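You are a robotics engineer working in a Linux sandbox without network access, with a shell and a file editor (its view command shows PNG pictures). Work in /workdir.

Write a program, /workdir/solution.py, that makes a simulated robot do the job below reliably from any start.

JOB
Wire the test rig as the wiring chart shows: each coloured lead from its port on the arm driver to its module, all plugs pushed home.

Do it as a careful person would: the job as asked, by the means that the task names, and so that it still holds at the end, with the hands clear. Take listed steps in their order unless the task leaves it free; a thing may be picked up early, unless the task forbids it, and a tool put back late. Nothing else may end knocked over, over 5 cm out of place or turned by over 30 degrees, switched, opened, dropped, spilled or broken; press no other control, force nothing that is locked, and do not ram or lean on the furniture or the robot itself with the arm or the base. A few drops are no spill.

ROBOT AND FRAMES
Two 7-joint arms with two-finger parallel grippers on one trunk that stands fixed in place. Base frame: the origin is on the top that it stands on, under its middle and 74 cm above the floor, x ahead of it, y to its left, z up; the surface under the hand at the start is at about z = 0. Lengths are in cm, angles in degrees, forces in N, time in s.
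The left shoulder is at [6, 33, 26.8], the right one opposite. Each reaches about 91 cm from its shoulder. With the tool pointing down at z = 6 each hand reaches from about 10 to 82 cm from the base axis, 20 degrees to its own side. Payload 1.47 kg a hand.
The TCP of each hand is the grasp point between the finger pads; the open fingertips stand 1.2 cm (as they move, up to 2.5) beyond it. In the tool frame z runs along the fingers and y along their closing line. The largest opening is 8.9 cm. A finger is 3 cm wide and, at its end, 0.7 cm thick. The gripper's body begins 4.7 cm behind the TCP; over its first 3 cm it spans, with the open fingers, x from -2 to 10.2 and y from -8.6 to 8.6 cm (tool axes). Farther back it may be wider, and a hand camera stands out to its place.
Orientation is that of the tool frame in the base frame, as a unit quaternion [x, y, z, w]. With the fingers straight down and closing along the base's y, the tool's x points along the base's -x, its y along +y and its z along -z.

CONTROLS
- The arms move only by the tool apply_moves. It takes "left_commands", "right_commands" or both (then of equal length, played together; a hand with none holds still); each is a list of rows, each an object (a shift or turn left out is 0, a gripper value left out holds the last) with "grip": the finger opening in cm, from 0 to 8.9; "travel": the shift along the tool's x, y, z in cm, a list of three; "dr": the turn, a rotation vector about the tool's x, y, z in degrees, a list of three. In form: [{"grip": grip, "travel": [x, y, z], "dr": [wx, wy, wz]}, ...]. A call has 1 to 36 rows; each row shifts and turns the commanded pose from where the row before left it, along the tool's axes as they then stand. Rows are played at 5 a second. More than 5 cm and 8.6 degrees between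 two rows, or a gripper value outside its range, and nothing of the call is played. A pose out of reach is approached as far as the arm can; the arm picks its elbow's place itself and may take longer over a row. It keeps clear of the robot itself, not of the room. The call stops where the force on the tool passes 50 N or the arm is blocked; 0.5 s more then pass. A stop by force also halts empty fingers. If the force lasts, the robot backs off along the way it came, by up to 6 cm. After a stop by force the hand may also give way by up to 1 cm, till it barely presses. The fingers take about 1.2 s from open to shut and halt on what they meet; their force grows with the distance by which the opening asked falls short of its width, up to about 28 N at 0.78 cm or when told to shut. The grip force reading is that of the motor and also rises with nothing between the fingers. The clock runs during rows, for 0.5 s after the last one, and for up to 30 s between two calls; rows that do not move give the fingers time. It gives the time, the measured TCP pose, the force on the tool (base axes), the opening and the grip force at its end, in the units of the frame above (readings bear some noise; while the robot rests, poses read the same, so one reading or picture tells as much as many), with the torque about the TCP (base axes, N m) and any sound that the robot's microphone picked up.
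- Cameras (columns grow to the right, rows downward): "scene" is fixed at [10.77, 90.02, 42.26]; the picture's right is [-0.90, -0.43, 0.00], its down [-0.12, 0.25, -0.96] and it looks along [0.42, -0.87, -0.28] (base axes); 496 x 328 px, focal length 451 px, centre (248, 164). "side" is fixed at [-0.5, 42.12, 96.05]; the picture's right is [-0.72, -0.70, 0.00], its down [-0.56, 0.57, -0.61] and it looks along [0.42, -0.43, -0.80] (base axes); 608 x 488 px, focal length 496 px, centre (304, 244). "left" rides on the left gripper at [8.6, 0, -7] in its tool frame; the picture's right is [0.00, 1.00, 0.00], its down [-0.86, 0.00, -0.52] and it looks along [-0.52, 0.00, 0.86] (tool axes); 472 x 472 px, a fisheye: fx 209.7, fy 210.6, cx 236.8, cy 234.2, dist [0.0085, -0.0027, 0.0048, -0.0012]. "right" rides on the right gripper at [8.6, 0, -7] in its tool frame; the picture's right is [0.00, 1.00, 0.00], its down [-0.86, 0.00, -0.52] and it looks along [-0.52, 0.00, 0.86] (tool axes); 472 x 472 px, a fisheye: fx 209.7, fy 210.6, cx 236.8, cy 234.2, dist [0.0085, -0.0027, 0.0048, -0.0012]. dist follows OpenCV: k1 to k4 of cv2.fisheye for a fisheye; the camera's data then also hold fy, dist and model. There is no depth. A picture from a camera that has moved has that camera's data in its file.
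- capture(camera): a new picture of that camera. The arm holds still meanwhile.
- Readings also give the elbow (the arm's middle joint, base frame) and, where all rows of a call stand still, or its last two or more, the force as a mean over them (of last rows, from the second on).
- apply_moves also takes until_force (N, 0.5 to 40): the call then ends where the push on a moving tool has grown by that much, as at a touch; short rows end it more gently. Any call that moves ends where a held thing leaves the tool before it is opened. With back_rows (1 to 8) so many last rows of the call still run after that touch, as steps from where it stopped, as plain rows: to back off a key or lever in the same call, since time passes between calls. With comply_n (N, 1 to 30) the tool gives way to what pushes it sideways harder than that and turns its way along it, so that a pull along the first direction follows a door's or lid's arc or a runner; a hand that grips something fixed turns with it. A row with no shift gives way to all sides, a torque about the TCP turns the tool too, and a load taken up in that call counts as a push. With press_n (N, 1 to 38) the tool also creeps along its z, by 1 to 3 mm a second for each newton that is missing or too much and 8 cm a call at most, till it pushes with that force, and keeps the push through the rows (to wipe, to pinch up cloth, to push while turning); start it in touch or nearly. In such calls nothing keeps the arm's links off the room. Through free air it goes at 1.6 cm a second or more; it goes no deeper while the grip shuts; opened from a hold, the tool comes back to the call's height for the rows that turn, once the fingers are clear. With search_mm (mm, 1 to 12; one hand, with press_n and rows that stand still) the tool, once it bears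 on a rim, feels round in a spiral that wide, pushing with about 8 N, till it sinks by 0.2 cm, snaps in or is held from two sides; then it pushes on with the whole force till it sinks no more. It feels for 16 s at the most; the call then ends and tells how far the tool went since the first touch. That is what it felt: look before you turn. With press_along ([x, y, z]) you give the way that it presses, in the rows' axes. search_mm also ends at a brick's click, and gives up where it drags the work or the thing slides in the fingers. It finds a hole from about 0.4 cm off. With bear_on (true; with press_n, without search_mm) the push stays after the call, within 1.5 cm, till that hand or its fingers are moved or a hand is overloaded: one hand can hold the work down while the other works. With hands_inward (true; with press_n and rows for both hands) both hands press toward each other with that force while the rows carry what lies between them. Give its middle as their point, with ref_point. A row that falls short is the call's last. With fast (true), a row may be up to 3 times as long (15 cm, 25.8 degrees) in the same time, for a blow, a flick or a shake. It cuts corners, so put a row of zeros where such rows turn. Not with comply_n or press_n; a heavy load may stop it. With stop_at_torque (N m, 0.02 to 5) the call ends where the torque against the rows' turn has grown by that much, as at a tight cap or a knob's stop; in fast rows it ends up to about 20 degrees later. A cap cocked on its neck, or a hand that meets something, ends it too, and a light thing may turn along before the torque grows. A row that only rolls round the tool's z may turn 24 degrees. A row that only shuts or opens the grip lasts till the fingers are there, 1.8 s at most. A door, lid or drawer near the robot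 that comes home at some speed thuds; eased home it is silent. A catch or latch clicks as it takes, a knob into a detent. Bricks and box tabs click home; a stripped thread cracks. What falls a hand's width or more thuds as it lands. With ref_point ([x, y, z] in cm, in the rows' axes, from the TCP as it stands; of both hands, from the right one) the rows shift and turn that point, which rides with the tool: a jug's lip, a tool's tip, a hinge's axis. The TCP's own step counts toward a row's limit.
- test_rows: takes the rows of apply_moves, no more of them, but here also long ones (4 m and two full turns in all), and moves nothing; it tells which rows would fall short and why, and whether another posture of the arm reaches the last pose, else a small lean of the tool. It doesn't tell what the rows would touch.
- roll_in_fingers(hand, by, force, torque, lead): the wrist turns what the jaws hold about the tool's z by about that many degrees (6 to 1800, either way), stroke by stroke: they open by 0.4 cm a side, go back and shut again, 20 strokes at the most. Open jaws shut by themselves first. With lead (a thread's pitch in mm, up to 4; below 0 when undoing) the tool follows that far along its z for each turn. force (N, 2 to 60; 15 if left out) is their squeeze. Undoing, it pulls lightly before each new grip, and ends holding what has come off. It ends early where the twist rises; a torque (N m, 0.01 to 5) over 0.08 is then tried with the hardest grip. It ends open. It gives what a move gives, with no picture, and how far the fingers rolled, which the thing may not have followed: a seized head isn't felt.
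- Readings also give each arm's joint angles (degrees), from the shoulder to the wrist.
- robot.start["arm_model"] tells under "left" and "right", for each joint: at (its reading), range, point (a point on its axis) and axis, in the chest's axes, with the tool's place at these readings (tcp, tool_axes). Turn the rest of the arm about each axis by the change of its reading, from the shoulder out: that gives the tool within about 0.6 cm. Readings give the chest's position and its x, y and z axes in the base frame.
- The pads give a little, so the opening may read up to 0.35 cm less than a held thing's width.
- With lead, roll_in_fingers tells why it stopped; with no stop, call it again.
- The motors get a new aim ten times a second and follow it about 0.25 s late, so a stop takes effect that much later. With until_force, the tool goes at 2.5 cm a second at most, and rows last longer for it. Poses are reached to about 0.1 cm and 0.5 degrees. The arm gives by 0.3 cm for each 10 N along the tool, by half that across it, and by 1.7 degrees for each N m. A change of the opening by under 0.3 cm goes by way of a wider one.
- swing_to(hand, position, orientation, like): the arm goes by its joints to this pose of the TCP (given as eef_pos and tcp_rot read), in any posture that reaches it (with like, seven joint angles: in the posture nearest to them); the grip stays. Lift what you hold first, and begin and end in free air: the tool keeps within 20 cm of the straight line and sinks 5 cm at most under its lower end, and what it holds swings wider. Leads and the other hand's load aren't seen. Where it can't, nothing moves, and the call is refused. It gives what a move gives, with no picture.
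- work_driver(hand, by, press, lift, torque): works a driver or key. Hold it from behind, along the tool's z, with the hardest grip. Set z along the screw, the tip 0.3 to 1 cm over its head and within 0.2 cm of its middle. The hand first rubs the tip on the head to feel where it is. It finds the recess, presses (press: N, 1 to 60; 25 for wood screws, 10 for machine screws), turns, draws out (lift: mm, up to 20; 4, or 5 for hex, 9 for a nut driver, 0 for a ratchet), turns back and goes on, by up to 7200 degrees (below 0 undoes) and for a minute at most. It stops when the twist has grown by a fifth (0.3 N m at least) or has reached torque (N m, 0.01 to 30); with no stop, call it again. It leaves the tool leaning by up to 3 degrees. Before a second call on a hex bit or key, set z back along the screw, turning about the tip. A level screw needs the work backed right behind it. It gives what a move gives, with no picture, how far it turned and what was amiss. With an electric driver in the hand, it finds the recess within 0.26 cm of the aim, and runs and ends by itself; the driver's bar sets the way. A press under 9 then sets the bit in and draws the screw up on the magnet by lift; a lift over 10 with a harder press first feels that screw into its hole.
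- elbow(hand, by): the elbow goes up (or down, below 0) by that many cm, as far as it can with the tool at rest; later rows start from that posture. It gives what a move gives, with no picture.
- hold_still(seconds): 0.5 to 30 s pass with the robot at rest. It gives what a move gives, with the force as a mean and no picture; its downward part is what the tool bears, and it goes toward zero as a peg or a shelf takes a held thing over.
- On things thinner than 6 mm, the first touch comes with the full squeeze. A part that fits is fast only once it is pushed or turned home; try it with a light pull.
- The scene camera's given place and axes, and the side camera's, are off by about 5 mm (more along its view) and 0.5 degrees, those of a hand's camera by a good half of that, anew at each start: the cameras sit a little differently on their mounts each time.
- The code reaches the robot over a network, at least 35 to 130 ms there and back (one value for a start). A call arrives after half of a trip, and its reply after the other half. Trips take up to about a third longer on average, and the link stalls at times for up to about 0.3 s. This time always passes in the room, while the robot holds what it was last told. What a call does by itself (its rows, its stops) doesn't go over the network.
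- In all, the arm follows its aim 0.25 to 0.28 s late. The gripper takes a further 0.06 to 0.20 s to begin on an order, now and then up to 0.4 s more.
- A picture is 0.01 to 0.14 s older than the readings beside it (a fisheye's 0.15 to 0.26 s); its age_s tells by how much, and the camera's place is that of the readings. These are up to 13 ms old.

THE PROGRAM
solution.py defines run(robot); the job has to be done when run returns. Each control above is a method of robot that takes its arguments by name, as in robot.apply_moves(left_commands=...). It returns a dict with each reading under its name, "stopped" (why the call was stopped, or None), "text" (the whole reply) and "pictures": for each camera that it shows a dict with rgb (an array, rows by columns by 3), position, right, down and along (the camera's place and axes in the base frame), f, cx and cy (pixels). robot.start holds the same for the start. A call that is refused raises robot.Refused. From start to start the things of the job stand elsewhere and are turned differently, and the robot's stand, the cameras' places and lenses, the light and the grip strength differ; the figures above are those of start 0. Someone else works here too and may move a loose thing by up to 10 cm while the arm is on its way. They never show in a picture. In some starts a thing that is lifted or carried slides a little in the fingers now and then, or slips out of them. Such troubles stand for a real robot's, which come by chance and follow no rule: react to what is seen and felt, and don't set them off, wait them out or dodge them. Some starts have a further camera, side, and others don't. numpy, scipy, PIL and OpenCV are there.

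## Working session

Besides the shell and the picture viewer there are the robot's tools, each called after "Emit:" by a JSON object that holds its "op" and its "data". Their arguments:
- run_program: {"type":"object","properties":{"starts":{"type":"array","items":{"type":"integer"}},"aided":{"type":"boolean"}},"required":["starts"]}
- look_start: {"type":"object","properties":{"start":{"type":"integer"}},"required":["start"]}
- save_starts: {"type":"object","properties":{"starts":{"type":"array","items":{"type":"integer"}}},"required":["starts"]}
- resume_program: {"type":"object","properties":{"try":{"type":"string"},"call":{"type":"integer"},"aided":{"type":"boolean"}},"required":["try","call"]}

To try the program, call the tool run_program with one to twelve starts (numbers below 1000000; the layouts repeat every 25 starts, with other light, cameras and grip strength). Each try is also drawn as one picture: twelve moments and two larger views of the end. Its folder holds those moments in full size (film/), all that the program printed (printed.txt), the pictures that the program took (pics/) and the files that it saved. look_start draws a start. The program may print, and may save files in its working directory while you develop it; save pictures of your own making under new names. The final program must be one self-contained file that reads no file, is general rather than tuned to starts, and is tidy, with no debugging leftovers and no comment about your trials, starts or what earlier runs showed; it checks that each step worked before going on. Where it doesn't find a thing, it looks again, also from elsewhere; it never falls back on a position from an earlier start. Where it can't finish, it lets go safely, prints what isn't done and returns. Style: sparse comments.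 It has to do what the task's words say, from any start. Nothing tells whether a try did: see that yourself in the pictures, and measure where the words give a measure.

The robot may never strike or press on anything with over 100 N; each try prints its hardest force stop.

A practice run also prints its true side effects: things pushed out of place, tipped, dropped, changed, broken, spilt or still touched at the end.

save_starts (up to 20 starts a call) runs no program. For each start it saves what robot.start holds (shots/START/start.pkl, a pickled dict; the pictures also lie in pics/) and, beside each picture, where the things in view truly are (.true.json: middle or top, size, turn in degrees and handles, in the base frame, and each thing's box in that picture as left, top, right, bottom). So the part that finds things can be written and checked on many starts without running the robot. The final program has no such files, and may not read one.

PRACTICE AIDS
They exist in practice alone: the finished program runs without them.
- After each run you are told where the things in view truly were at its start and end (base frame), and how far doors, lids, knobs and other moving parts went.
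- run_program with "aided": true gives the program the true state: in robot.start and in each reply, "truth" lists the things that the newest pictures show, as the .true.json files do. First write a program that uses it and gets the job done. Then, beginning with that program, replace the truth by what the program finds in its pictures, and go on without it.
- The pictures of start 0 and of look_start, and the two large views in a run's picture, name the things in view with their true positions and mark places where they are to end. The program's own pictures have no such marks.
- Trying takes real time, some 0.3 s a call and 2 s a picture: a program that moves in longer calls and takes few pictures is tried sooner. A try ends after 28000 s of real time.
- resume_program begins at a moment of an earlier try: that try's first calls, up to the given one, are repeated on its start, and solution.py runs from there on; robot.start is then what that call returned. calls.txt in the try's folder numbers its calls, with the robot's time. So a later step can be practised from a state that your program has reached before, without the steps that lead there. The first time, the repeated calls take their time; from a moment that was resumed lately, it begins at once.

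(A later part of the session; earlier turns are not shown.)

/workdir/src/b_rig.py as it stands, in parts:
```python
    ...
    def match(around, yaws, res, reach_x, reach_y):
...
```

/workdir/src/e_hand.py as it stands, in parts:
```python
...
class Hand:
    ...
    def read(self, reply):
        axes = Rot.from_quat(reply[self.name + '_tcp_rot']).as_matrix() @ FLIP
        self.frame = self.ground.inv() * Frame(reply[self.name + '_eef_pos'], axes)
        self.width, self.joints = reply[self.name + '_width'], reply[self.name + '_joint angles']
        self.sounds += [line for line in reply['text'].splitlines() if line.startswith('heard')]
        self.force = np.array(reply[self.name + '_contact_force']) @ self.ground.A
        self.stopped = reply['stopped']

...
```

```bash
cd /workdir && ls runs | grep 456; for d in runs/*start456; do echo $d; tail -22 $d/log.txt | cut -c1-250; done
```

```text
028_start456
029_start456
runs/028_start456
 425/162.5 ways [((1.95, 0, -0.3, 0), 2), ((2.4, 0, -0.3, 0), 2)]
 435/178.1 fit_plug   #22 (-0.98 -6.67 0.80 y-9 p0.0) d=(0.01 0.03 0.00 y-0 p0.0)[0.96]
 438/183.4 take True hand (-2.83 -6.38 3.07 y-10 p-0.1) [  35   24    5  121   -3   35 -147] w=1.62 plug (-0.98 -6.70 0.80 y-10 p0.0)
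 444/186.3 carry True hand (-4.30 6.96 6.42 y0 p0.0) [  26    7    1  140    0   34 -152] w=1.62 plug (-2.42 6.96 4.15 y0 p0.1)
 449/187.4 fit_plug   #23 (-2.49 6.90 4.05 y0 p0.1) d=(-0.02 0.00 0.00 y-0 p-0.0)[0.93]
 449/187.4 check_hold True hand (-4.35 6.90 6.32 y0 p0.0) [  26    7    2  140    0   34 -152] w=1.62 plug (-2.49 6.90 4.05 y0 p0.1)
 457/192.2       # left ['the left tool went since the first touch: [0.71, -0.03, 0.1]', 'heard: snap', 'stopped in row 4 (left hand): it sank and bears again, or is held from two sides; cp is now the measured one'] (-1.67 6.94 6.36 y0 p-2.7) [  24. 
 457/192.2 press 1 hand (-1.67 6.94 6.36 y0 p-2.7) [  24   12    1  132    0   39 -154] w=1.62 plug (0.07 6.99 4.01 y0 p-2.7)
 459/194.6 insert True hand (-2.68 7.12 12.39 y-0 p-2.6) [  24    3    2  132    1   48 -155] w=2.38 
 459/194.6 carry_out ===== ('yellow', 1, 2) True
 498/209.7 __init__ S3 True
        red   None (-13.90 -8.58 0.87 y-28 p0.8) q0.90 | None (-15.03 15.48 0.78 y32 p-0.1) q0.89 L=38.4
        yellow2 (0.06 6.90 4.00 y0 p0.0) q0.91 | 6 (0.02 -15.50 4.00 y0 p0.0) q0.89 L=38.3
        green None (-4.63 21.56 0.80 y-10 p0.9) q0.91 | None (-5.87 14.45 0.78 y-12 p0.8) q0.89 L=38.0
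        blue  None (-5.80 8.94 0.82 y-5 p1.5) q0.91 | None (-6.50 1.73 0.90 y-5 p2.2) q0.90 L=38.2
 513/209.7 improve 19.2 (4.1) r0>3 g1>4 g0>7 r1>0 b1>5 b0>1
 515/209.7 ways [((1.95, 0, -0.3, 0), 3), ((2.4, 0, -0.3, 0), 3)]
 525/224.9 fit_plug   #28 (-13.86 -8.55 0.80 y-27 p0.0) d=(0.02 0.04 0.00 y0 p0.0)[0.97]
 538/234.4 take True hand (-15.61 -7.60 2.94 y-27 p0.2) [  48   13    5  139   -2   28 -153] w=1.60 plug (-13.84 -8.51 0.80 y-27 p-0.0)
 557/240.4       # left ['the left forearm leant on something, up to 450708 N', 'stopped in row 1: the simulation cannot go on; cp is now the measured one'] (47158.10 -6822.30 47357.40 y-14 p3.6) [72477. 36840. 33098. 33808. -7886. 40175. 20899.] [-1
 557/240.4 carry False hand (47158.10 -6822.30 47357.40 y-14 p3.6) [72477 36840 33098 33808 -7886 40175 20899] w=0.01 plug (47159.99 -6823.44 47355.48 y-14 p3.3)
 557/240.4 carry_out ===== ('red', 0, 3) False
runs/029_start456tail: cannot open 'runs/029_start456/log.txt' for reading: No such file or directory
```

```bash
cd /workdir && ls runs/039_start487/pics | grep png | tr '\n' ' '; python3 - <<'P'
from PIL import Image
import glob
f=sorted(glob.glob('/workdir/runs/039_start487/pics/*_left.png'))
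im=Image.new('RGB',(472*3,472*2))
for i,p in enumerate(f[-6:]): im.paste(Image.open(p),(472*(i%3),472*(i//3)))
im.save('/workdir/v/b487.png')
P
cat runs/029_start456/printed.txt | tail -30; tail -5 runs/029_start456/calls.txt; tail -40 runs/029_start456/solution.py
```

```text
000_left.png 000_right.png 000_scene.png 000_side.png 007_left.png 011_left.png 015_left.png 018_left.png 022_left.png 025_left.png 030_left.png 034_left.png 038_left.png 041_left.png 045_left.png 049_left.png 057_left.png 067_left.png 071_left.png 074_left.png 078_left.png 082_left.png 089_left.png 099_left.png 102_left.png 106_left.png 109_left.png 113_left.png 120_left.png 130_left.png 133_left.png 136_left.png 139_left.png 156_left.png 159_left.png 162_left.png 165_left.png 171_left.png 179_left.png 190_left.png 193_left.png 196_left.png 199_left.png 203_left.png 217_left.png 220_left.png 223_left.png 226_left.png 230_left.png 242_left.png 247_left.png 250_left.png 253_left.png 268_left.png 271_left.png 275_left.png 278_left.png 299_left.png 302_left.png 305_left.png 309_left.png 312_left.png 326_left.png 329_left.png 332_left.png 335_left.png 339_left.png 351_left.png 354_left.png 357_left.png 360_left.png 364_left.png 379_left.png 382_left.png 386_left.png 389_left.png 392_left.png 405_left.png right_ft_torque: [-0.02, -0.03, 0.0]
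right_width: 8.9
right_finger_force: 0.1
right_joint angles: [14.1, -34.7, -27.8, 129.0, -15.6, 82.9, -157.4]
right_elbow: [-5.88, -38.73, 53.5]
left joints allow a turn about the tool's z of: [20.0, -340.0]
chest position: [-0.0, -0.01, 26.81]
chest axes: [[1.0, 0.0, 0.0], [0.0, 1.0, 0.0], [0.0, 0.0, 1.0]]
heard: pop
clock: 240.0
left_eef_pos: [28.39, 0.94, 3.06]
left_tcp_rot: [0.241, 0.97, -0.002, -0.012]
left_contact_force: [-0.1, -0.5, -0.7]
left_mean force: [-0.08, 0.2, -0.14]
left_ft_torque: [0.02, 0.03, 0.0]
left_width: 0.28
left_finger_force: 24.9
left_joint angles: [47.0, 8.7, 7.5, 144.6, -0.3, 27.7, -153.2]
left_elbow: [11.8, 25.4, 54.91]
right_eef_pos: [35.95, -46.03, 31.91]
right_tcp_rot: [0.259, 0.966, -0.001, -0.001]
right_contact_force: [-0.6, 0.7, -1.0]
right_mean force: [0.27, 0.23, 0.13]
right_ft_torque: [0.02, 0.05, 0.0]
right_width: 8.9
right_finger_force: 0.0
right_joint angles: [14.1, -34.7, -27.9, 129.0, -15.6, 82.9, -157.4]
right_elbow: [-5.88, -38.73, 53.5]
chest position: [-0.0, -0.01, 26.81]
chest axes: [[1.0, 0.0, 0.0], [0.0, 1.0, 0.0], [0.0, 0.0, 1.0]]
128 238.1 s apply_moves
129 238.2 s capture
130 238.3 s capture
131 238.4 s capture
132 240.0 s hold_still
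def run(robot):
    print(robot.start['text'][:1200])
    for c in ('left','scene','side'):
        try: robot.capture(camera=c)
        except Exception as e: print(e)
    print(robot.hold_still(seconds=1)['text'][:900])
```

View /workdir/v/b487.png

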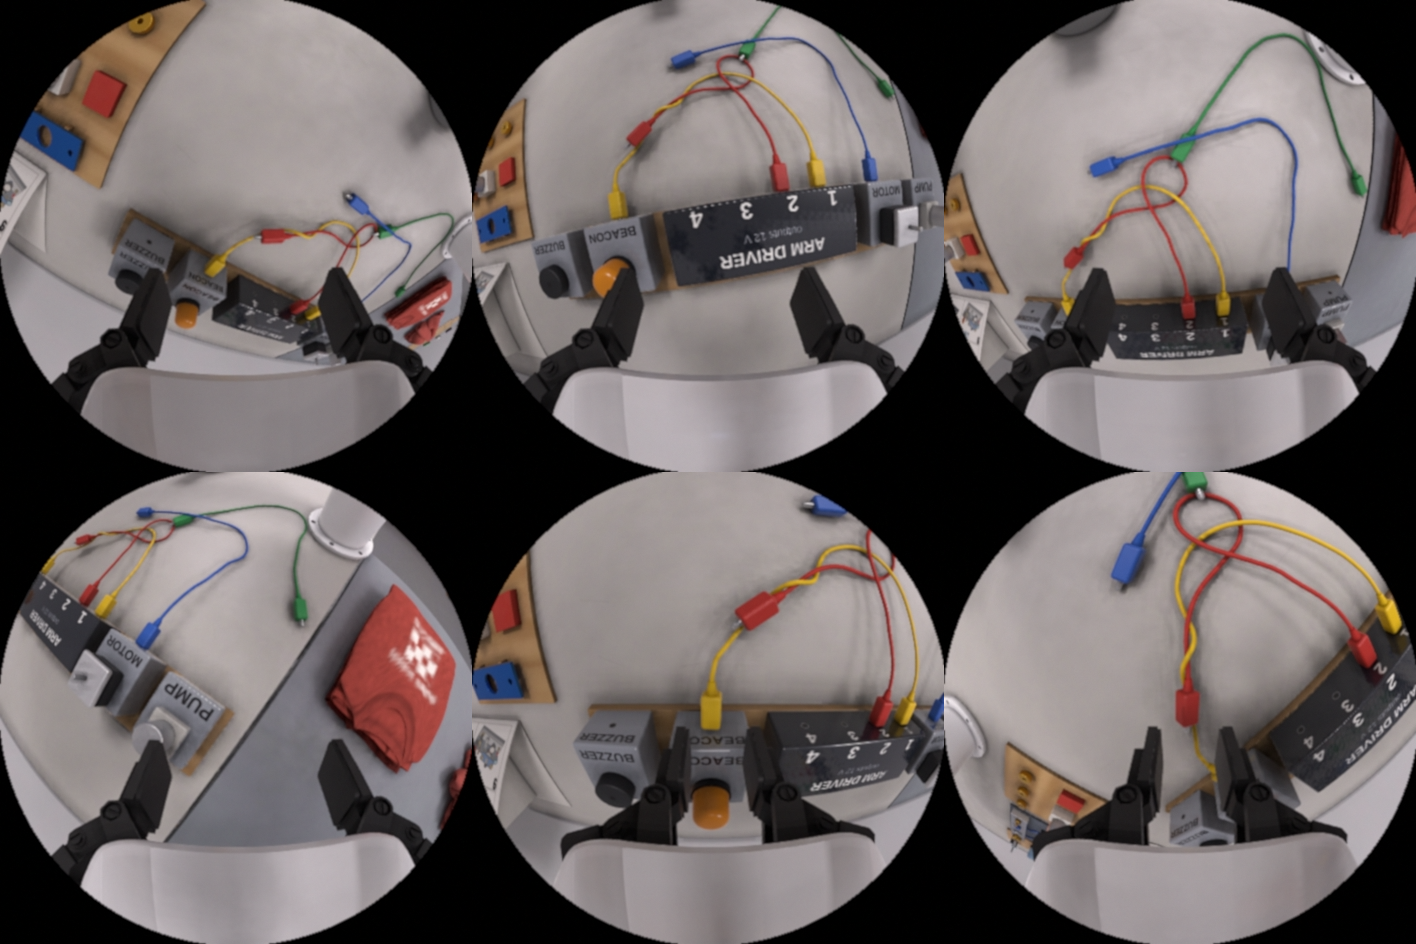

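```bash
cd /workdir && python3 - <<'P'
from PIL import Image
im=Image.new('RGB',(472*4,472*3))
for i,n in enumerate((38,74,106,133,159,193,223,250,271,302,329,354)): im.paste(Image.open('/workdir/runs/039_start487/pics/%03d_left.png'%n),(472*(i%4),472*(i//4)))
im.save('/workdir/v/b487.png')
P
sed -n 5,70p runs/039_start487/log.txt | cut -c1-170 | grep -v "fit_plug\|check_hold\|#"; cat src/g_plan.py
```

```text
  51/ 39.0 read_chart {'yellow': (2, 6), 'red': (3, 0), 'green': (4, 7), 'blue': (5, 1)}
 104/ 55.9 __init__ S0 True
        red   None (-2.11 -21.77 0.86 y-22 p-0.2) q0.91 | None (-5.69 -28.01 0.88 y-21 p1.3) q0.89 L=38.3
        yellowNone (-6.72 -5.94 0.86 y30 p0.9) q0.89 | None (-2.77 -12.04 0.89 y32 p0.8) q0.88 L=38.3
        green None (-5.49 20.28 0.82 y8 p0.6) q0.89 | None (-6.82 27.35 0.74 y12 p0.0) q0.88 L=37.8
        blue  None (-1.55 13.66 0.81 y-32 p1.4) q0.88 | None (-5.48 7.80 0.82 y-26 p0.9) q0.88 L=38.5
 235/ 55.9 improve 25.6 (6.7) y1>6 y0>2 r0>(-19.5,11) g0>4 g1>7 b1>5 b0>1 r1>3 r0>0
 235/ 55.9 ways [((2.4, 0, -0.3, 0), 6), ((2.4, 15, -0.22, 0), 6)]
 253/ 95.3 take True hand (-4.78 -13.28 2.94 y33 p0.1) [ 38  25  13 121 -10  35 -89] w=1.61 plug (-2.70 -11.94 0.80 y33 p-0.0)
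 264/102.0 carry True hand (-4.89 -15.37 6.09 y0 p-0.0) [  34   24   19  116  -12   41 -119] w=1.61 plug (-2.42 -15.36 3.95 y0 p-0.1)
 276/110.7 press 1 hand (-2.39 -15.59 6.18 y-0 p-1.9) [  33   29   19  108  -12   48 -121] w=1.61 plug (0.05 -15.51 3.95 y-0 p-2.0)
 278/112.9 insert True hand (-3.38 -15.54 12.19 y-0 p-1.9) [  30   21   22  110   -8   52 -124] w=2.38 
 278/112.9 carry_out ===== ('yellow', 1, 6) True
 306/128.1 __init__ S1 True
        red   None (-2.59 -22.08 0.84 y-22 p-4.2) q0.91 | None (-5.69 -28.02 0.89 y-21 p1.3) q0.89 L=38.0
        yellow6 (-0.01 -15.50 4.00 y0 p0.0) q0.90 | None (-6.69 -5.92 0.87 y29 p0.7) q0.88 L=38.3
        green None (-5.48 20.32 0.87 y8 p1.1) q0.89 | None (-6.82 27.37 0.77 y12 p-0.2) q0.88 L=38.1
        blue  None (-1.55 13.71 0.82 y-32 p1.0) q0.88 | None (-5.46 7.81 0.85 y-27 p1.0) q0.88 L=38.0
 325/128.1 improve 20.9 (3.1) y0>2 r0>(-19.5,11) g0>4 g1>7 b1>5 b0>1 r1>3 r0>0
 325/128.1 ways [((1.95, 0, -0.3, 0), 2), ((2.4, 0, -0.3, 0), 2)]
 338/153.0 take True hand (-8.38 -6.71 2.85 y28 p0.0) [ 25  16  24 137 -13  29 -93] w=1.62 plug (-6.68 -5.79 0.80 y28 p0.0)
 351/164.1 carry True hand (-4.64 6.88 5.97 y0 p0.2) [  15    0   16  149    0   31 -149] w=1.62 plug (-2.70 6.89 3.93 y0 p0.2)
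 362/171.7 press 1 hand (-1.83 6.92 6.14 y-0 p-3.1) [  13    5   15  142    0   36 -153] w=1.62 plug (-0.01 6.90 3.99 y-0 p-3.1)
 364/174.2 insert True hand (-2.86 6.83 12.11 y-0 p-3.0) [  13   -5   16  141    4   46 -154] w=2.39 
 364/174.2 carry_out ===== ('yellow', 0, 2) True
 384/190.0 __init__ S2 True
        red   None (-4.23 -20.51 0.78 y-46 p-0.5) q0.91 | None (-6.14 -28.01 0.82 y-42 p1.0) q0.91 L=38.1
        yellow6 (0.01 -15.50 4.00 y0 p0.0) q0.90 | 2 (0.05 6.90 4.00 y0 p0.0) q0.90 L=38.6
        green None (-5.49 20.31 0.84 y8 p0.8) q0.88 | None (-6.81 27.36 0.76 y12 p0.1) q0.87 L=38.1
        blue  None (-5.45 7.82 0.82 y-27 p0.7) q0.88 | None (-1.55 13.73 0.84 y-32 p1.4) q0.88 L=38.2
 391/190.0 improve 25.6 (6.6) r1>3 r0>(-19.5,11) g0>4 g1>7 b0>1 b1>5 r0>0
 391/190.0 ways [((1.95, 0, -0.3, 0), 3), ((2.4, 0, -0.3, 0), 3)]
 403/211.2 take True hand (-7.76 -26.79 2.85 y-42 p-0.1) [  38   44   29   94  -27   49 -144] w=1.61 plug (-6.24 -28.17 0.80 y-42 p-0.0)
 423/228.4 carry True hand (-4.48 2.04 6.01 y-0 p0.2) [  12    5   25  144   -4   32 -141] w=1.61 plug (-2.42 2.02 3.97 y-0 p0.3)
 438/236.1 press 1 hand (-1.90 2.33 6.10 y-0 p-2.5) [  10    9   24  137   -4   36 -144] w=1.61 plug (0.02 2.32 3.97 y-0 p-2.4)
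 440/239.0 insert True hand (-2.87 2.33 12.22 y-0 p-2.5) [   9   -1   25  136    3   46 -148] w=2.39 
 440/239.0 carry_out ===== ('red', 1, 3) True
 480/254.3 __init__ S3 True
        red   3 (0.04 2.30 4.00 y0 p0.0) q0.87 | None (-3.58 -18.80 0.78 y-42 p-0.1) q0.93 L=38.3
        yellow6 (0.01 -15.50 4.00 y0 p0.0) q0.91 | 2 (0.04 6.90 4.00 y0 p0.0) q0.87 L=38.4
        green None (-5.47 20.31 0.84 y8 p0.1) q0.88 | None (-6.83 27.36 0.75 y12 p-0.9) q0.88 L=38.0
        blue  None (-5.45 7.81 0.83 y-26 p0.8) q0.89 | None (-1.54 13.71 0.87 y-32 p1.3) q0.88 L=38.1
 484/254.3 improve 37.0 (11.7) r0>(-9,-2.5) g0>4 g1>7 r0>0 b0>1 b1>5
 484/254.3 ways []
 519/283.4 tug None hand (-8.68 -14.71 8.73 y-42 p0.1) [  22   19   35  122  -16   44 -155] w=1.51 
 519/283.4 carry_out ===== ('red', 0, (-9, -2.5)) False
 555/299.8 __init__ S4 True
        red   3 (0.04 2.30 4.00 y0 p0.0) q0.90 | None (-3.39 -18.01 0.79 y-47 p0.2) q0.90 L=33.9
        yellow2 (0.03 6.90 4.00 y0 p0.0) q0.91 | 6 (-0.04 -15.50 4.00 y0 p0.0) q0.87 L=38.6
        green None (-5.48 20.32 0.84 y8 p1.3) q0.88 | None (-6.81 27.37 0.77 y12 p0.4) q0.87 L=38.9
        blue  None (-5.44 7.83 0.82 y-26 p0.9) q0.89 | None (-1.54 13.71 0.80 y-32 p1.1) q0.88 L=38.0
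 564/299.8 improve 39.0 (4.3) b0>1 b1>5 r0>(-5,11) g0>4 g1>7 r0>0
 564/299.8 ways [((2.4, 15, -0.22, 0), 1), ((2.9, 15, -0.22, 0), 1)]


BRUSH, TUG = 2.2, 4.5  # the cost, in moves, of having to brush wires off a plug, and to get it free in another way
SPOTS = [(x, side * y) for x in (-5, -9, -15, -19.5) for y in (2.5, 7, 11, 15.5, 20, 24.5, 29) for side in (1, -1)
         if x < -5 or y > 7]
BEZIER = np.array([[comb(5, k) * t ** k * (1 - t) ** (5 - k) for k in range(6)] for t in np.linspace(0, 1, 30)])
ALONG = np.linspace(0, LENGTH, KNOTS)


def unit(v):
    return v / (np.linalg.norm(v) + 1e-9)


def drape(a, b):
    """The likely course of the wire between two plugs."""
    back_a, back_b = -a.pose.A[:, 0], -b.pose.A[:, 0]
    middle, across = (a.tail + b.tail) / 2, 8 * unit(b.tail - a.tail)
    taut = BEZIER @ [a.tail, a.tail + 5 * back_a, middle - across, middle + across, b.tail + 5 * back_b, b.tail]
    bulge = np.outer(BEZIER[:, 2] + BEZIER[:, 3], unit(back_a + back_b))
    depths = np.arange(0, 32, 4.)
    wire = resample(taut + bulge * np.interp(LENGTH, span(taut + depths[:, None, None] * bulge), depths))
    falls = [p.tail[2] - (0.1 if p.socket is None else 0.21) * s for p, s in ((a, ALONG), (b, ALONG[::-1]))]
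    wire[:, 2] = np.maximum(np.max(falls, 0), WIRE)
    return wire


@lru_cache(None)
def placed(x, y=None, yaw=0):
    """A foreseen plug: in the socket x, or lying at x, y."""
    return Plug(Frame(socket_at(x)), x) if y is None else Plug(flat(x, y, yaw, HALF))


def relaxed(plug, other):
    """A loose plug turns till its wire leaves it about as a free bow would."""
    if plug.socket is not None:
        return plug
    chord, yaw = other.tail - plug.tail, plug.pose.yaw
    bow = np.interp(np.linalg.norm(chord), [7, 17, 25, 31, LENGTH], [95, 83, 60, 42, 0])
    off = min((wrap(np.degrees(np.arctan2(chord[1], chord[0])) + 180 + s * bow - yaw) for s in (1, -1)), key=abs)
    if abs(off) < 15 or not plug.quality:
        return plug
    return placed(*plug.pose.o[:2], 10 * round((yaw + off - np.copysign(10, off)) / 10))


class Lead:
    """Two plugs and the wire from the first to the second, as seen or (with no wire given) as foreseen."""

    def __init__(self, plugs, wire=None):
        self.plugs, self.seen = plugs, wire is not None
        self.wire = wire if self.seen else drape(*plugs)
        self.loose = any(p.socket is None for p in plugs)

    @cached_property
    def balls(self):
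        x, y, z = self.wire.T
        return np.r_[np.c_[x, y, np.where(z < 0.5, WIRE, z), np.full(len(z), WIRE)], self.plugs[0].balls, self.plugs[1].balls]

    def beyond(self, end, length=5.):
        """The lead's balls without one plug and the given length of its wire."""
        along = np.linspace(0, span(self.wire), KNOTS)[::1 - 2 * end]
        return np.r_[self.balls[:KNOTS][along > length], self.plugs[1 - end].balls]

    def flips(self, end, y):
        """Whether this plug passes its partner on the way to y."""
        return (y - self.plugs[1 - end].pose.o[1]) * (self.plugs[end].pose.o[1] - self.plugs[1 - end].pose.o[1]) < 0

    def after(self, end, goal):
        """The lead with one plug taken to a socket or a spot, and the cost of the strain that puts on it."""
        old, other = self.plugs[end], self.plugs[1 - end]
        new = placed(*goal) if isinstance(goal, tuple) else placed(goal)
        chord = (new.pose.o - other.pose.o) * [1, 1, 0]
        apart = np.linalg.norm(chord)
        if other.socket is None:
            strain = max(apart - 29, 0) * 0.25
            if apart > 33:
                other = placed(*(other.pose.o + unit(chord) * (apart - 33))[:2].round(), round(other.pose.yaw, -1))
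        else:
            strain = max(apart - 28, 0) * 0.4 + max(apart - 32, 0) * 3
        strain += max(6 - abs(chord[1]), 0) * 0.4
        if self.flips(end, new.pose.o[1]):
            strain += 4 if None in (new.socket, other.socket) else 2.5
        if new.socket is None:
            strain += 0.3 + max(5 - np.linalg.norm(new.pose.o - old.pose.o), 0)
        for _ in range(2):
            new, other = relaxed(new, other), relaxed(other, new)
        return foreseen((other, new) if end else (new, other)), strain


foreseen = lru_cache(20000)(Lead)


def obstacles(leads, colour, end, length=5.):
    return np.concatenate([lead.beyond(end, length) if c == colour else lead.balls for c, lead in leads.items()])


def crowding(plug, balls, sure=False):
    """How surely (0 to 1) the balls are in the fingers' way at this plug: those of plugs, the raised ones, and all."""
    p = plug.pose.into(balls[:, :3])
    gaps = np.maximum(abs(p[:, 0] + 1.8) - 1.7, abs(p[:, 1]) - 2.05) - balls[:, 3]
    solid, raised = gaps[balls[:, 3] > WIRE].min(), gaps[balls[:, 2] > 0.55].min(initial=9)
    gaps = np.array([solid, raised, raised]) * 5 if sure else np.array([2 * solid, raised - 0.2, gaps.min() + 0.3]) * 0.8
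    return 0.5 - 0.5 * np.tanh(gaps)


TAKING, TAKING_BURIED, LAYING = np.array([[TUG - BRUSH, BRUSH, 0], [TUG - BRUSH, 0, BRUSH], [3, 3, 0.5]])


class Planner:
    """Orders the moves so that no plug gets buried under a wire or is lifted from beneath one.

    A move is (colour, end, goal), the goal being a socket or a spot to lay the plug down for the time being.
    """

    def __init__(self, hand, leads, wiring, home, tries):
        self.leads, self.wiring, self.home, self.tries = leads, wiring, home, tries
        self.rng = np.random.default_rng(0)
        self.awkward = lru_cache(None)(lambda plug: awkwardness(hand, plug))
        plugs = {(c, e): plug for c, lead in leads.items() for e, plug in enumerate(lead.plugs)}
        self.neighbours = {a: [b for b in plugs if b != a and crowding(plugs[a], plugs[b].balls, True)[0] > 0.5] for a in plugs}
        self.freeing = {a: 3 if ways_in(hand, plugs[a], FRONT_GRASPS, obstacles(leads, *a)) else 8
                        for a in plugs if self.neighbours[a]}
        for name in ('alone', 'crowded', 'crossed', 'played'):
            setattr(self, name, lru_cache(50000)(getattr(self, name)))

    def alone(self, lead, end, goal):
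        """A move as if no other lead were there: its outcome, effort, trouble in grasping, and how it drags on a wire above."""
        moved, strain = lead.after(end, goal)
        way = abs(moved.plugs[end].middle[1] - lead.plugs[end].middle[1])
        trouble = self.awkward(lead.plugs[end]) + crowding(lead.plugs[end], lead.beyond(end), lead.seen) @ TAKING
        drag = (1 + way / 10) * (2 if lead.flips(end, moved.plugs[end].pose.o[1]) else 1) + 3 * isinstance(goal, tuple)
        return moved, 1 + strain + way / 200, trouble, min(drag, 10)

    @staticmethod
    def crowded(lead, end, other):
        shares = crowding(lead.plugs[end], other.balls, lead.seen and other.seen)
        return (np.array([TAKING, TAKING_BURIED, LAYING]) @ shares).tolist()

    @staticmethod
    def crossed(lead, other):
        return [(int(i), int(j), bool(lead.wire[i, 2] < other.wire[j, 2])) for i, j in zip(*crossings(lead.wire, other.wire))]

    def hooks(self, lead, end, stamps, other, others_stamps):
        """How badly another wire lies over this one; the part near a plug that was moved later lies on top."""
        def layer(stamps, knot):
            return max(stamps[0] * (knot < 42), stamps[1] * (knot > 18))
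        return sum(1 - 0.8 * abs(end - i / KNOTS) for i, j, lower in self.crossed(lead, other)
                   if (layer(stamps, i), not lower) < (layer(others_stamps, j), True))

    def played(self, plan):
        """The cost of these moves, the leads after them, each plug's last move, and the pairs of leads hooked together."""
        if not plan:
            return 0., self.leads, {c: (0, 0) for c in self.leads}, {}
        total, leads, stamps, links = self.played(plan[:-1])
        (colour, end, goal), n = plan[-1], len(plan)
        lead, own = leads[colour], stamps[colour]
        moved, effort, trouble, drag = self.alone(lead, end, goal)
        total += effort + self.tries[colour, end] * (0.7 ** n + isinstance(goal, tuple))
        for c, other in leads.items():
            if c != colour:
                trouble += self.crowded(lead, end, other)[max(stamps[c]) > own[end]]
                if hooked := max(self.hooks(lead, end, own, other, stamps[c]), links.get((colour, end, c), 0)):
                    links = {**links, (colour, end, c): hooked}
                    detour = sum(dist(moved.plugs[end].tail, p.tail) for p in other.plugs)
                    total += drag * hooked * (2 if other.loose else min(0.4 + 0.1 * max(detour - 32, 0), 1.5))
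                if isinstance(goal, tuple):
                    total += self.crowded(moved, end, other)[2]
        jammed = not own[end] and any(not stamps[c][e] for c, e in self.neighbours[colour, end])
        total += self.freeing[colour, end] if jammed else min(trouble, TUG + 0.2 * trouble)
        return total, {**leads, colour: moved}, {**stamps, colour: (own[0], n) if end else (n, own[1])}, links

    def cost(self, plan):
        return self.played(tuple(plan))[0]

    def mended(self, plan):
        """The plan with one last move into a fitting socket for each plug that isn't home, and none after it."""
        goals = {}
        for colour, lead in self.leads.items():
            def agreement(sockets):
                return sum(2 * (lead.plugs[e].socket == s) + ((colour, e, s) in plan) for e, s in enumerate(sockets))
            for end, socket in enumerate(max(itertools.permutations(self.wiring[colour]), key=agreement)):
                if not (lead.plugs[end].socket == socket and socket in self.home):
                    goals[colour, end] = socket
        moves = []
        for colour, end, goal in plan:
            if (colour, end) in goals:
                moves.append((colour, end, goal if isinstance(goal, tuple) else goals.pop((colour, end))))
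        return moves + [(*plug, socket) for plug, socket in goals.items()]

    def varied(self, plan):
        plan, pick = list(plan), self.rng.integers
        n, kind = pick(len(plan)), pick(10)
        colour, end, goal = plan[n]
        spot = colour, end, SPOTS[pick(len(SPOTS))]
        if kind < 3:
            plan.insert(pick(len(plan)), plan.pop(n))
        elif kind < 5:
            rest = [m for m in plan if m[0] != colour]
            n = pick(len(rest) + 1)
            plan = rest[:n] + [m for m in plan if m[0] == colour] + rest[n:]
        elif kind < 6:
            plan = [(c, e, sum(self.wiring[c]) - g if c == colour and not isinstance(g, tuple) else g) for c, e, g in plan]
        elif isinstance(goal, tuple):
            plan[n:n + 1] = [spot] if kind < 9 else []
        elif kind < 8:
            plan.insert(pick(n + 1), spot)
        return self.mended(plan)

    def improve(self, plan, rounds):
        """Simulated annealing, starting from the plan so far."""
        best = plan = self.mended(plan)
        least = cost = self.cost(plan)
        for heat in np.tile(np.geomspace(2, 0.3, 150 * len(plan) ** 2), rounds):
            candidate = self.varied(plan)
            if (new := self.cost(candidate)) < cost + heat * self.rng.exponential():
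                plan, cost = candidate, new
                if cost < least - 0.05:
                    best, least = plan, cost
        return best
```

View /workdir/v/b487.png

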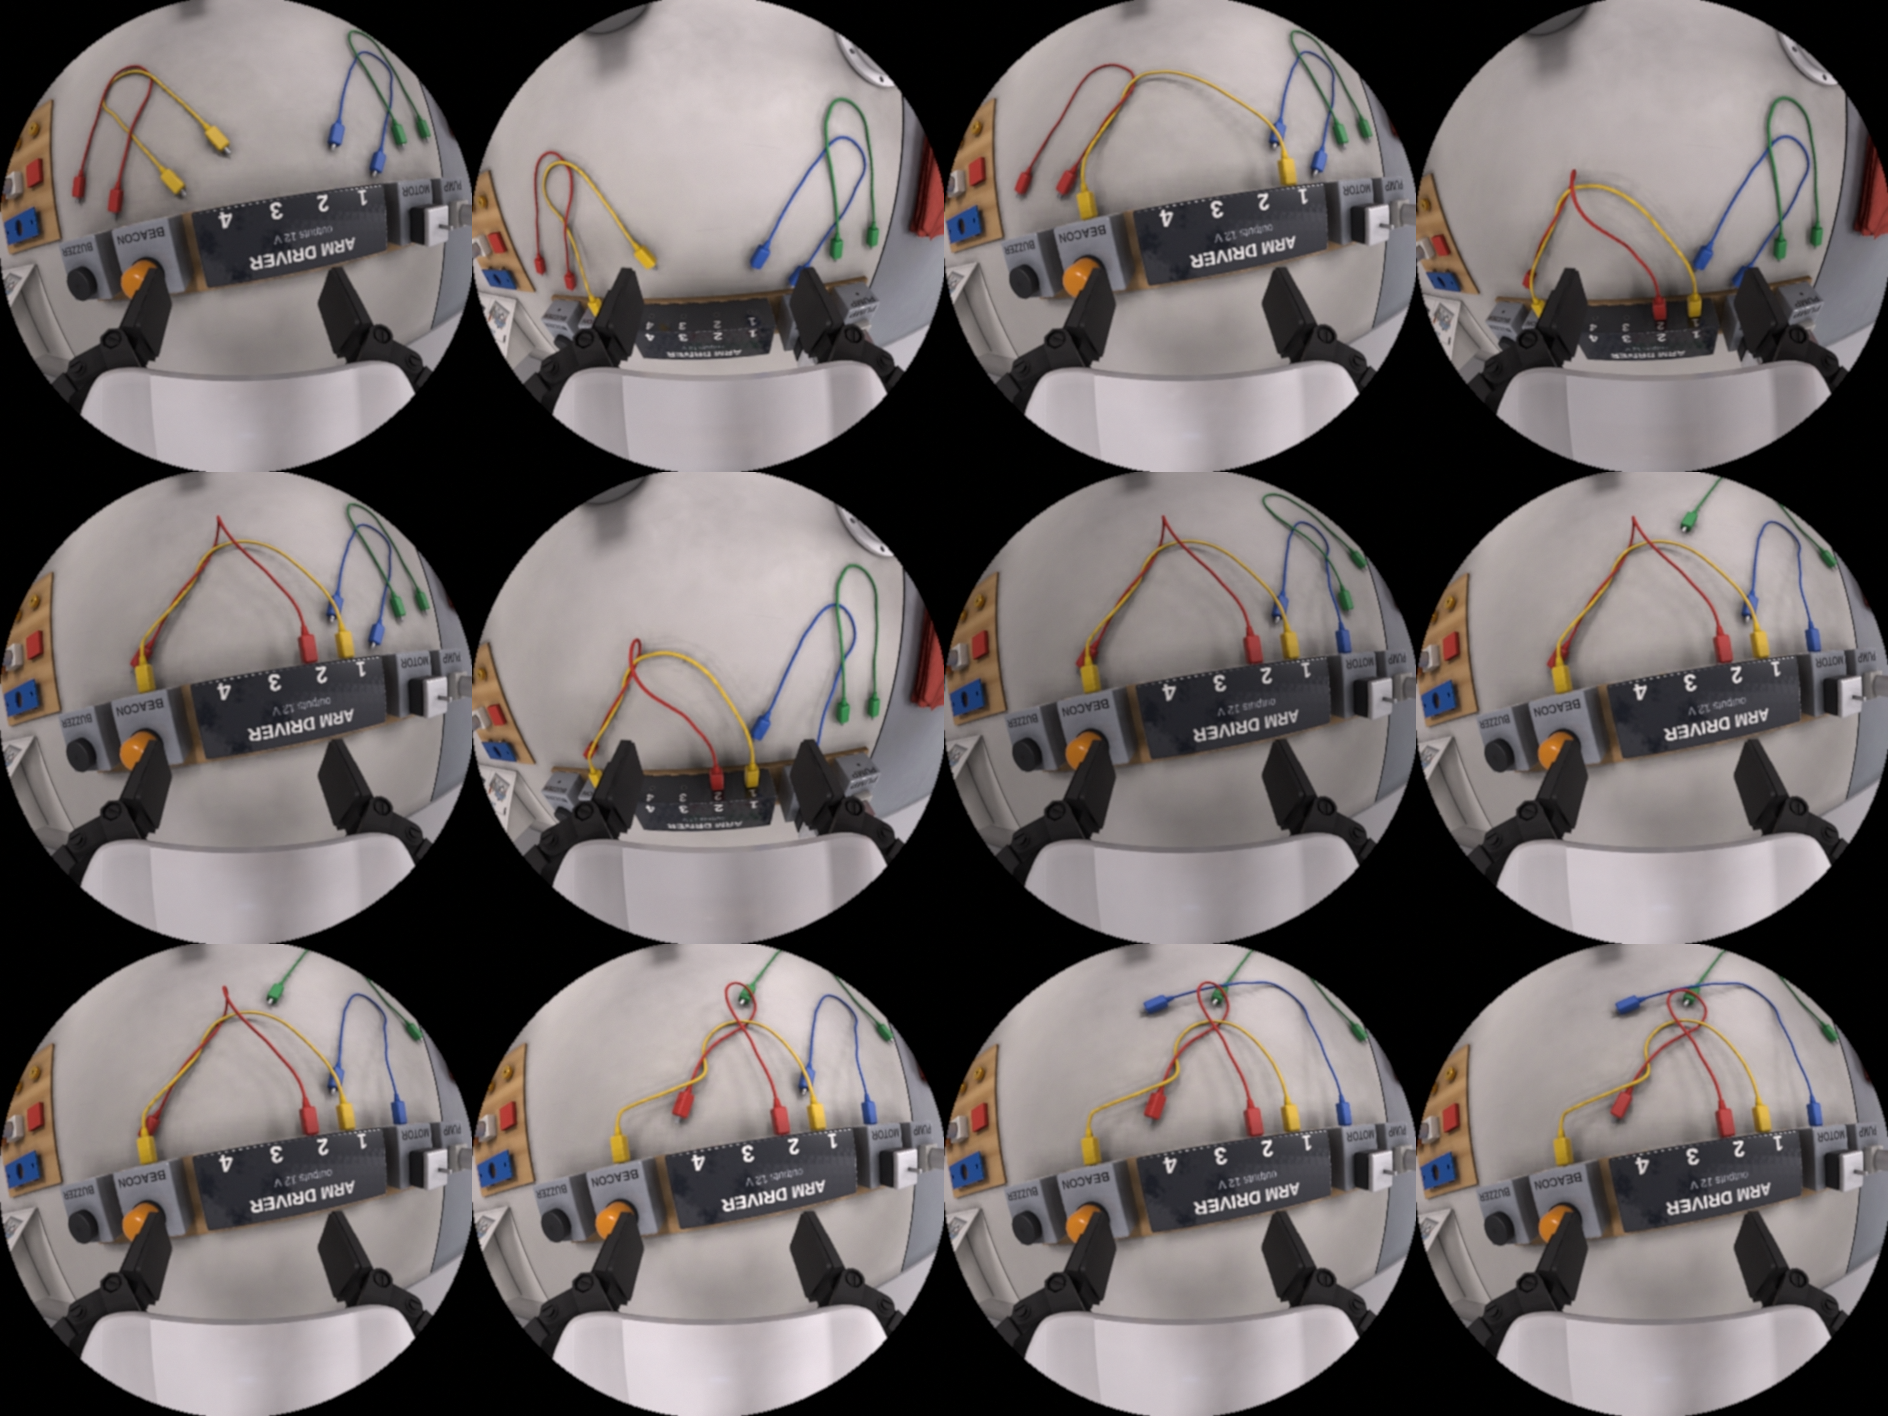

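```bash
cd /workdir && cat > dev/bylayout.py <<'P'
import glob,re,sys,collections
T=collections.defaultdict(list)
for f in sorted(glob.glob('/workdir/runs/*/log.txt')):
    m=re.search(r'runs/(\d+)_start(\d+)',f)
    if int(m[1])<int(sys.argv[1]): continue
    seq=[];t=0;first=''
    for l in open(f):
        mm=re.search(r"===== \('(\w)\w+', (\d), (.*)\) (\w+)",l)
        if mm: seq.append('%s%s>%s%s'%(mm[1],mm[2],mm[3].replace(' ',''),'' if mm[4]=='True' else '!'))
        if ' tug ' in l: seq.append('T')
        if 'push_home' in l and '#' not in l: seq.append('P')
        if 'heard: pop' in l: seq.append('pop')
        if 'improve' in l and not first: first=l.split('improve')[1].split()[0]
        mm=re.match(r'\s*\d+/\s*([\d.]+)',l)
        if mm: t=float(mm[1])
    p=open(f.replace('log.txt','printed.txt')).read()
    if seq: T[int(m[2])%25].append('%s_%s %4.0f %s c%s %s'%(m[1],m[2],t,'ok' if 'All leads' in p else 'FAIL',first,' '.join(seq)))
for k in sorted(T):
    if len(sys.argv)>2 and str(k) not in sys.argv[2:]: continue
    print('layout',k)
    for s in T[k]: print('   ',s[:230])
P
python3 dev/bylayout.py 27
```

```text
layout 0
    027_0  514 FAIL c18.3 b0>(-19.5,24.5) y1>2 y0>6 g1>(-5,-11) g0>4 r0>3 r1>0 g1>7
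    031_0  100 FAIL c19.8 b0>(-15,29)
    032_0  178 FAIL c19.5 y1>6 pop
    033_0  459 FAIL c19.3 g0>(-19.5,11) g1>(-19.5,11) b1>1 pop
    035_600  715 ok c18.5 y1>6 b0>(-9,29) b1>(-19.5,2.5) y0>2 g1>(-5,-11) g0>4 r1>3 r0>0 g1>7 b0>1 b1>5
layout 1
    035_601  592 ok c19.0 r0>(-19.5,-20) y0>2 y1>6 g1>4 b0>5 g0>7 b1>1 r0>3 r1>0
layout 2
    028_452  520 ok c17.9 y1>6 y0>(-15,-7) b1>5 b0>1 y0>2 g1>4 r0>3 r1>0 g0>7
    035_602  604 ok c17.9 b0>1 y1>6 y0>(-15,-7) b1>5 y0>2 g1>4 r0>3 r1>0 g0>7
layout 3
    027_3  525 FAIL c17.3 r1>(-19.5,11) r0>(-19.5,-15.5) y0>2 y1>6 b1>5 b0>1 g1>4 g0>7
    028_453  563 ok c17.1 r1>(-19.5,11) r0>(-19.5,-15.5) y0>2 y1>6 b1>5 g1>4 g0>7 b0>1 r1>3 r0>0
    034_503  634 ok c18.6 r1>(-15,-15.5) y1>6 y0>2 g1>(-19.5,-11) b1>5 b0>1 g0>4 r1>3 r0>0 g1>7
layout 4
    028_454  502 ok c16.7 r1>(-19.5,7) y1>6 b1>1 b0>5 y0>2 r0>3 g1>4 g0>7 r1>0
    035_604  677 ok c16.7 r0>(-19.5,7) y1>6 b0>5 b1>1 y0>2 r1>3 r0>(-19.5,15.5)! g1>4 g0>7 r0>0! r0>0
layout 5
    028_455  604 ok c20.0 b1>5 b0>(-15,2.5) g1>(-19.5,-7) g0>(-19.5,7) r0>3 r1>0 b0>1 y0>6 y1>2 g0>4 g1>7
    035_605  717 ok c19.9 b1>5 b0>(-15,2.5) g1>(-19.5,11) g0>(-19.5,-20) b0>1 y1>2 y0>6 g1>4 r0>3 r1>0 g0>7
    039_605  962 ok c19.9 b1>5 b0>(-19.5,7) g1>4 b0>1 y1>(-19.5,-7) r0>(-19.5,2.5) r1>(-9,24.5) y0>6 g0>(-5,-11) T g1>(-5,-11)! y1>2 P g0>7 r0>3 r1>0 r1>0
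    039_730  707 ok c19.9 y0>(-9,-11) b0>5 b1>1 y0>2! y0>2! y0>2 y1>6 g1>(-5,-11) g0>4 r0>3 r1>0 g1>7
layout 6
    028_456  240 FAIL c16.9 r1>(-15,15.5) y0>6 y1>2 r0>3!
    030_481  572 ok c16.9 r0>(-15,15.5) y0>6 b0>1 y1>2 b1>5 r1>3 g1>4 g0>7 r0>0
    030_506  586 ok c16.9 r1>(-15,15.5) y0>6 b0>1 y1>2 b1>5 r0>3 g1>4 g0>7 r1>0
    034_531  621 ok c17.0 r1>(-19.5,15.5) b0>1 y1>2 y0>6 b1>5 r0>3 g1>4 g0>7 r1>0
    034_556  599 ok c16.9 r1>(-19.5,15.5) b0>1 y1>2 y0>6 b1>5 r0>3 g1>4 g0>7 r1>0
layout 7
    028_457  573 ok c18.9 y1>6 r0>(-19.5,7) b1>1 y0>2 b0>5 r1>3 r0>(-19.5,20) g1>4 g0>7 r0>0
    035_607  650 ok c18.9 y0>6 r1>(-19.5,7) b1>1 y1>2 b0>5 r0>3 r1>(-19.5,20) g0>4 g1>7 r1>0
layout 8
    030_483  677 ok c20.5 y1>6 b1>(-19.5,-2.5) g0>(-15,7) y0>2 r1>3 g0>4 g1>7 r0>0 b0>1 b1>5
    034_508  855 ok c20.5 y1>6 b1>(-19.5,-2.5)! b1>(-19.5,-2.5) g0>(-15,7) y0>2 r1>3 g0>4 g1>7 r0>0 b1>5! b1>5! P b0>1 b1>5
layout 9
    034_534  613 ok c17.6 y0>2 y1>6 r1>(-19.5,11) g0>4 g1>7 b1>5 b0>1 r0>3 r1>0
layout 10
    028_460  521 ok c17.4 b0>1 b1>5 y1>2 y0>6 r1>(-19.5,11) r0>3 g1>4 g0>7 r1>0
    030_485  588 ok c17.4 b0>1 b1>5 y1>2 y0>6 r0>(-19.5,11) r1>3 g1>4 g0>7 r0>0
    035_610  645 ok c17.4 b1>1 y1>6 b0>5 y0>2 r1>(-19.5,11)! r1>(-19.5,11)! g1>4 g0>7 P r1>3 r0>0
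layout 11
    028_461  601 ok c20.3 r1>(-19.5,7) r0>(-19.5,-24.5) y0>2 y1>6 g1>4 g0>7 b1>1 b0>5 r0>3 r1>0
    035_611  673 ok c19.9 r1>(-19.5,7) r0>(-19.5,-20) y0>2 y1>6 g1>4 g0>7 b1>1 b0>5 r0>3 r1>0
layout 12
    030_487  963 ok c25.1 y1>6 g1>(-15,29) y0>2 g0>(-19.5,11) b0>1 b1>5 r0>3 r1>(-5,11) r1>0 g0>4! g0>4 g1>7! T g1>7! g1>7
    034_512  693 ok c23.9 g0>(-19.5,-11) g1>(-19.5,7) b1>1 y1>6 b0>5 y0>2 r0>3 r1>(-5,11) r1>0 g1>4 g0>7
    034_537  852 ok c23.9 g0>(-19.5,-11) g1>(-19.5,11) y1>6 b1>5 b0>1 y0>2 r0>3 r1>(-5,11) g1>4! r1>0 g1>4! g1>4 g0>7 P P
    039_487  779 FAIL c25.6 y1>6 y0>2 r1>3 T r0>(-9,-2.5)! b0>1 g1>(-15,29) g0>(-19.5,2.5) T r0>0! T r0>0! b1>(-19.5,-7) r0>0! r0>0! P pop r0>0!
    039_737  778 ok c24.0 g0>(-19.5,-11) y1>6 b1>(-15,7) y0>2 b0>1 b1>5! b1>5! b1>5 g1>4 r0>3 r1>0 g0>7
layout 13
    030_488  710 ok c18.4 y1>6 g0>(-19.5,-11)! g0>(-19.5,-11) b0>5 b1>1 y0>2 g1>(-19.5,7) r1>3 r0>0 g0>4 g1>7
    035_613  642 ok c18.3 y1>6 g0>(-19.5,-11)! g0>(-19.5,-11) b1>1 y0>2 b0>5 r1>3 r0>0 g0>7 g1>4
layout 14
    035_614  662 ok c17.6 b0>5 r1>(-19.5,11) r0>(-19.5,-15.5) b1>1 y0>2 y1>6 g1>4 g0>7 r0>3 r1>0
layout 15
    035_615  558 ok c17.3 y1>6 b0>1 b1>5 y0>2 g1>4 g0>7 r0>3 r1>0
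    039_615  561 ok c17.3 y0>6 b0>1 b1>5 y1>2 g1>4 g0>7 r0>3 r1>0
layout 16
    028_466  531 ok c18.7 b1>1 y0>2 y1>6 b0>5 r1>(-19.5,11) r0>3 g0>4 g1>7 r1>0
    035_616  610 ok c18.7 b1>1 y0>2 y1>6 b0>5 r0>(-19.5,11) r1>3 g0>4 g1>7 r0>0
layout 17
    028_467  546 ok c18.6 y1>6 y0>(-15,-7) b1>5 b0>1 y0>2 r0>(-19.5,11) r1>3 g1>4 g0>7 r0>0
layout 18
    030_493  717 ok c29.8 y1>2 y0>6 b0>5 b1>1 g1>4 r0>(-19.5,-20) g0>7! r1>0 T g0>7! g0>7 r0>3
    039_493  775 ok c29.8 y1>2 y0>6 b0>5 b1>1 g1>4 r0>(-19.5,-20) g0>7! r1>0 T g0>7! r0>3 T g0>7! g0>7
    039_743  651 ok c28.4 y0>6 r1>(-19.5,7) b1>5 b0>1 y1>2 r0>3 g1>4 g0>7 r1>0
layout 19
    030_494  750 ok c22.2 g0>(-19.5,11) b0>1 y0>2 y1>6 b1>5 g1>(-19.5,15.5) g0>4! g0>4! r1>3 r0>0 g0>4 g1>7
    034_519  912 ok c22.0 g0>(-19.5,2.5) g1>(-19.5,11) b0>1 y0>2 y1>6 b1>5 r1>3 r0>(-5,11) g1>(-9,24.5)! T r0>0! r0>0 g0>7 P P g1>4 P
layout 20
    030_495  814 ok c24.7 y1>6 b1>5 b0>1 y0>2 g1>4 g0>7 r0>3! P P r0>3! r0>3! pop g1>4 r0>3! r0>3 r1>0
    034_520  581 ok c24.6 r1>(-19.5,-11) y1>6 b1>5 b0>1 y0>2 g0>4 r1>3 r0>0 g1>7
    034_545  577 ok c24.7 y1>6 b1>5 b0>1 y0>2 g0>4 g1>(-5,-11) r0>3 r1>0 g1>7
layout 21
    028_471  668 ok c21.8 y1>6 b1>1 y0>2 b0>5 r1>3 r0>(-5,11) r0>0! g0>4 g1>7 T r0>0! r0>0
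    030_496  605 ok c18.3 y0>6 b1>1 y1>2 b0>5 r1>3 r0>(-5,11) r0>0 g1>4 g0>7
    038_721  558 FAIL c pop pop pop pop pop pop pop pop pop pop
    039_496  725 ok c21.8 y1>6 b1>1 y0>2 b0>5 r1>3 r0>(-5,11) r0>0! r0>0! g1>4 g0>7! g0>7 r0>0
    039_721  695 ok c18.3 y0>6 b1>1 y1>2 b0>5 r0>3 r1>(-5,11) r1>0! r1>0! g1>4 g0>7 T r1>0! r1>0
    039_746  560 ok c21.8 y1>6 b1>1 y0>2 b0>5 r0>3 r1>0 g1>4 g0>7
    039_771  610 ok c21.8 y1>6 b0>1 y0>2 b1>5 r1>3 r0>(-5,11) r0>0 g1>4 g0>7
layout 22
    030_497  616 ok c21.2 y0>2 y1>6 b0>5 b1>1 g1>(-19.5,-11) g0>4 r1>3 r0>0 g1>7
    034_522  686 ok c21.2 y0>2 y1>6 b0>5 b1>1! r1>(-19.5,11) P b1>1 r0>3 g1>4 g0>7 r1>0
    039_747  620 ok c21.5 y1>6 b1>1 y0>2 g1>(-19.5,-11) b0>5 g0>4 r1>3 r0>0 g1>7
layout 23
    028_473  547 ok c18.0 y1>(-19.5,2.5) b0>5 b1>1 y0>6 y1>2 g1>4 r0>3 r1>0 g0>7 P P
    034_523  611 ok c17.9 y1>(-19.5,-2.5) b0>5 b1>1 y1>2 y0>6 g1>4 r0>3 r1>0 g0>7
layout 24
    030_499  633 ok c18.0 b1>1 y1>2 g1>(-19.5,-11) y0>6 g0>(-15,20) b0>5 g0>4 r0>3 r1>0 g1>7
```

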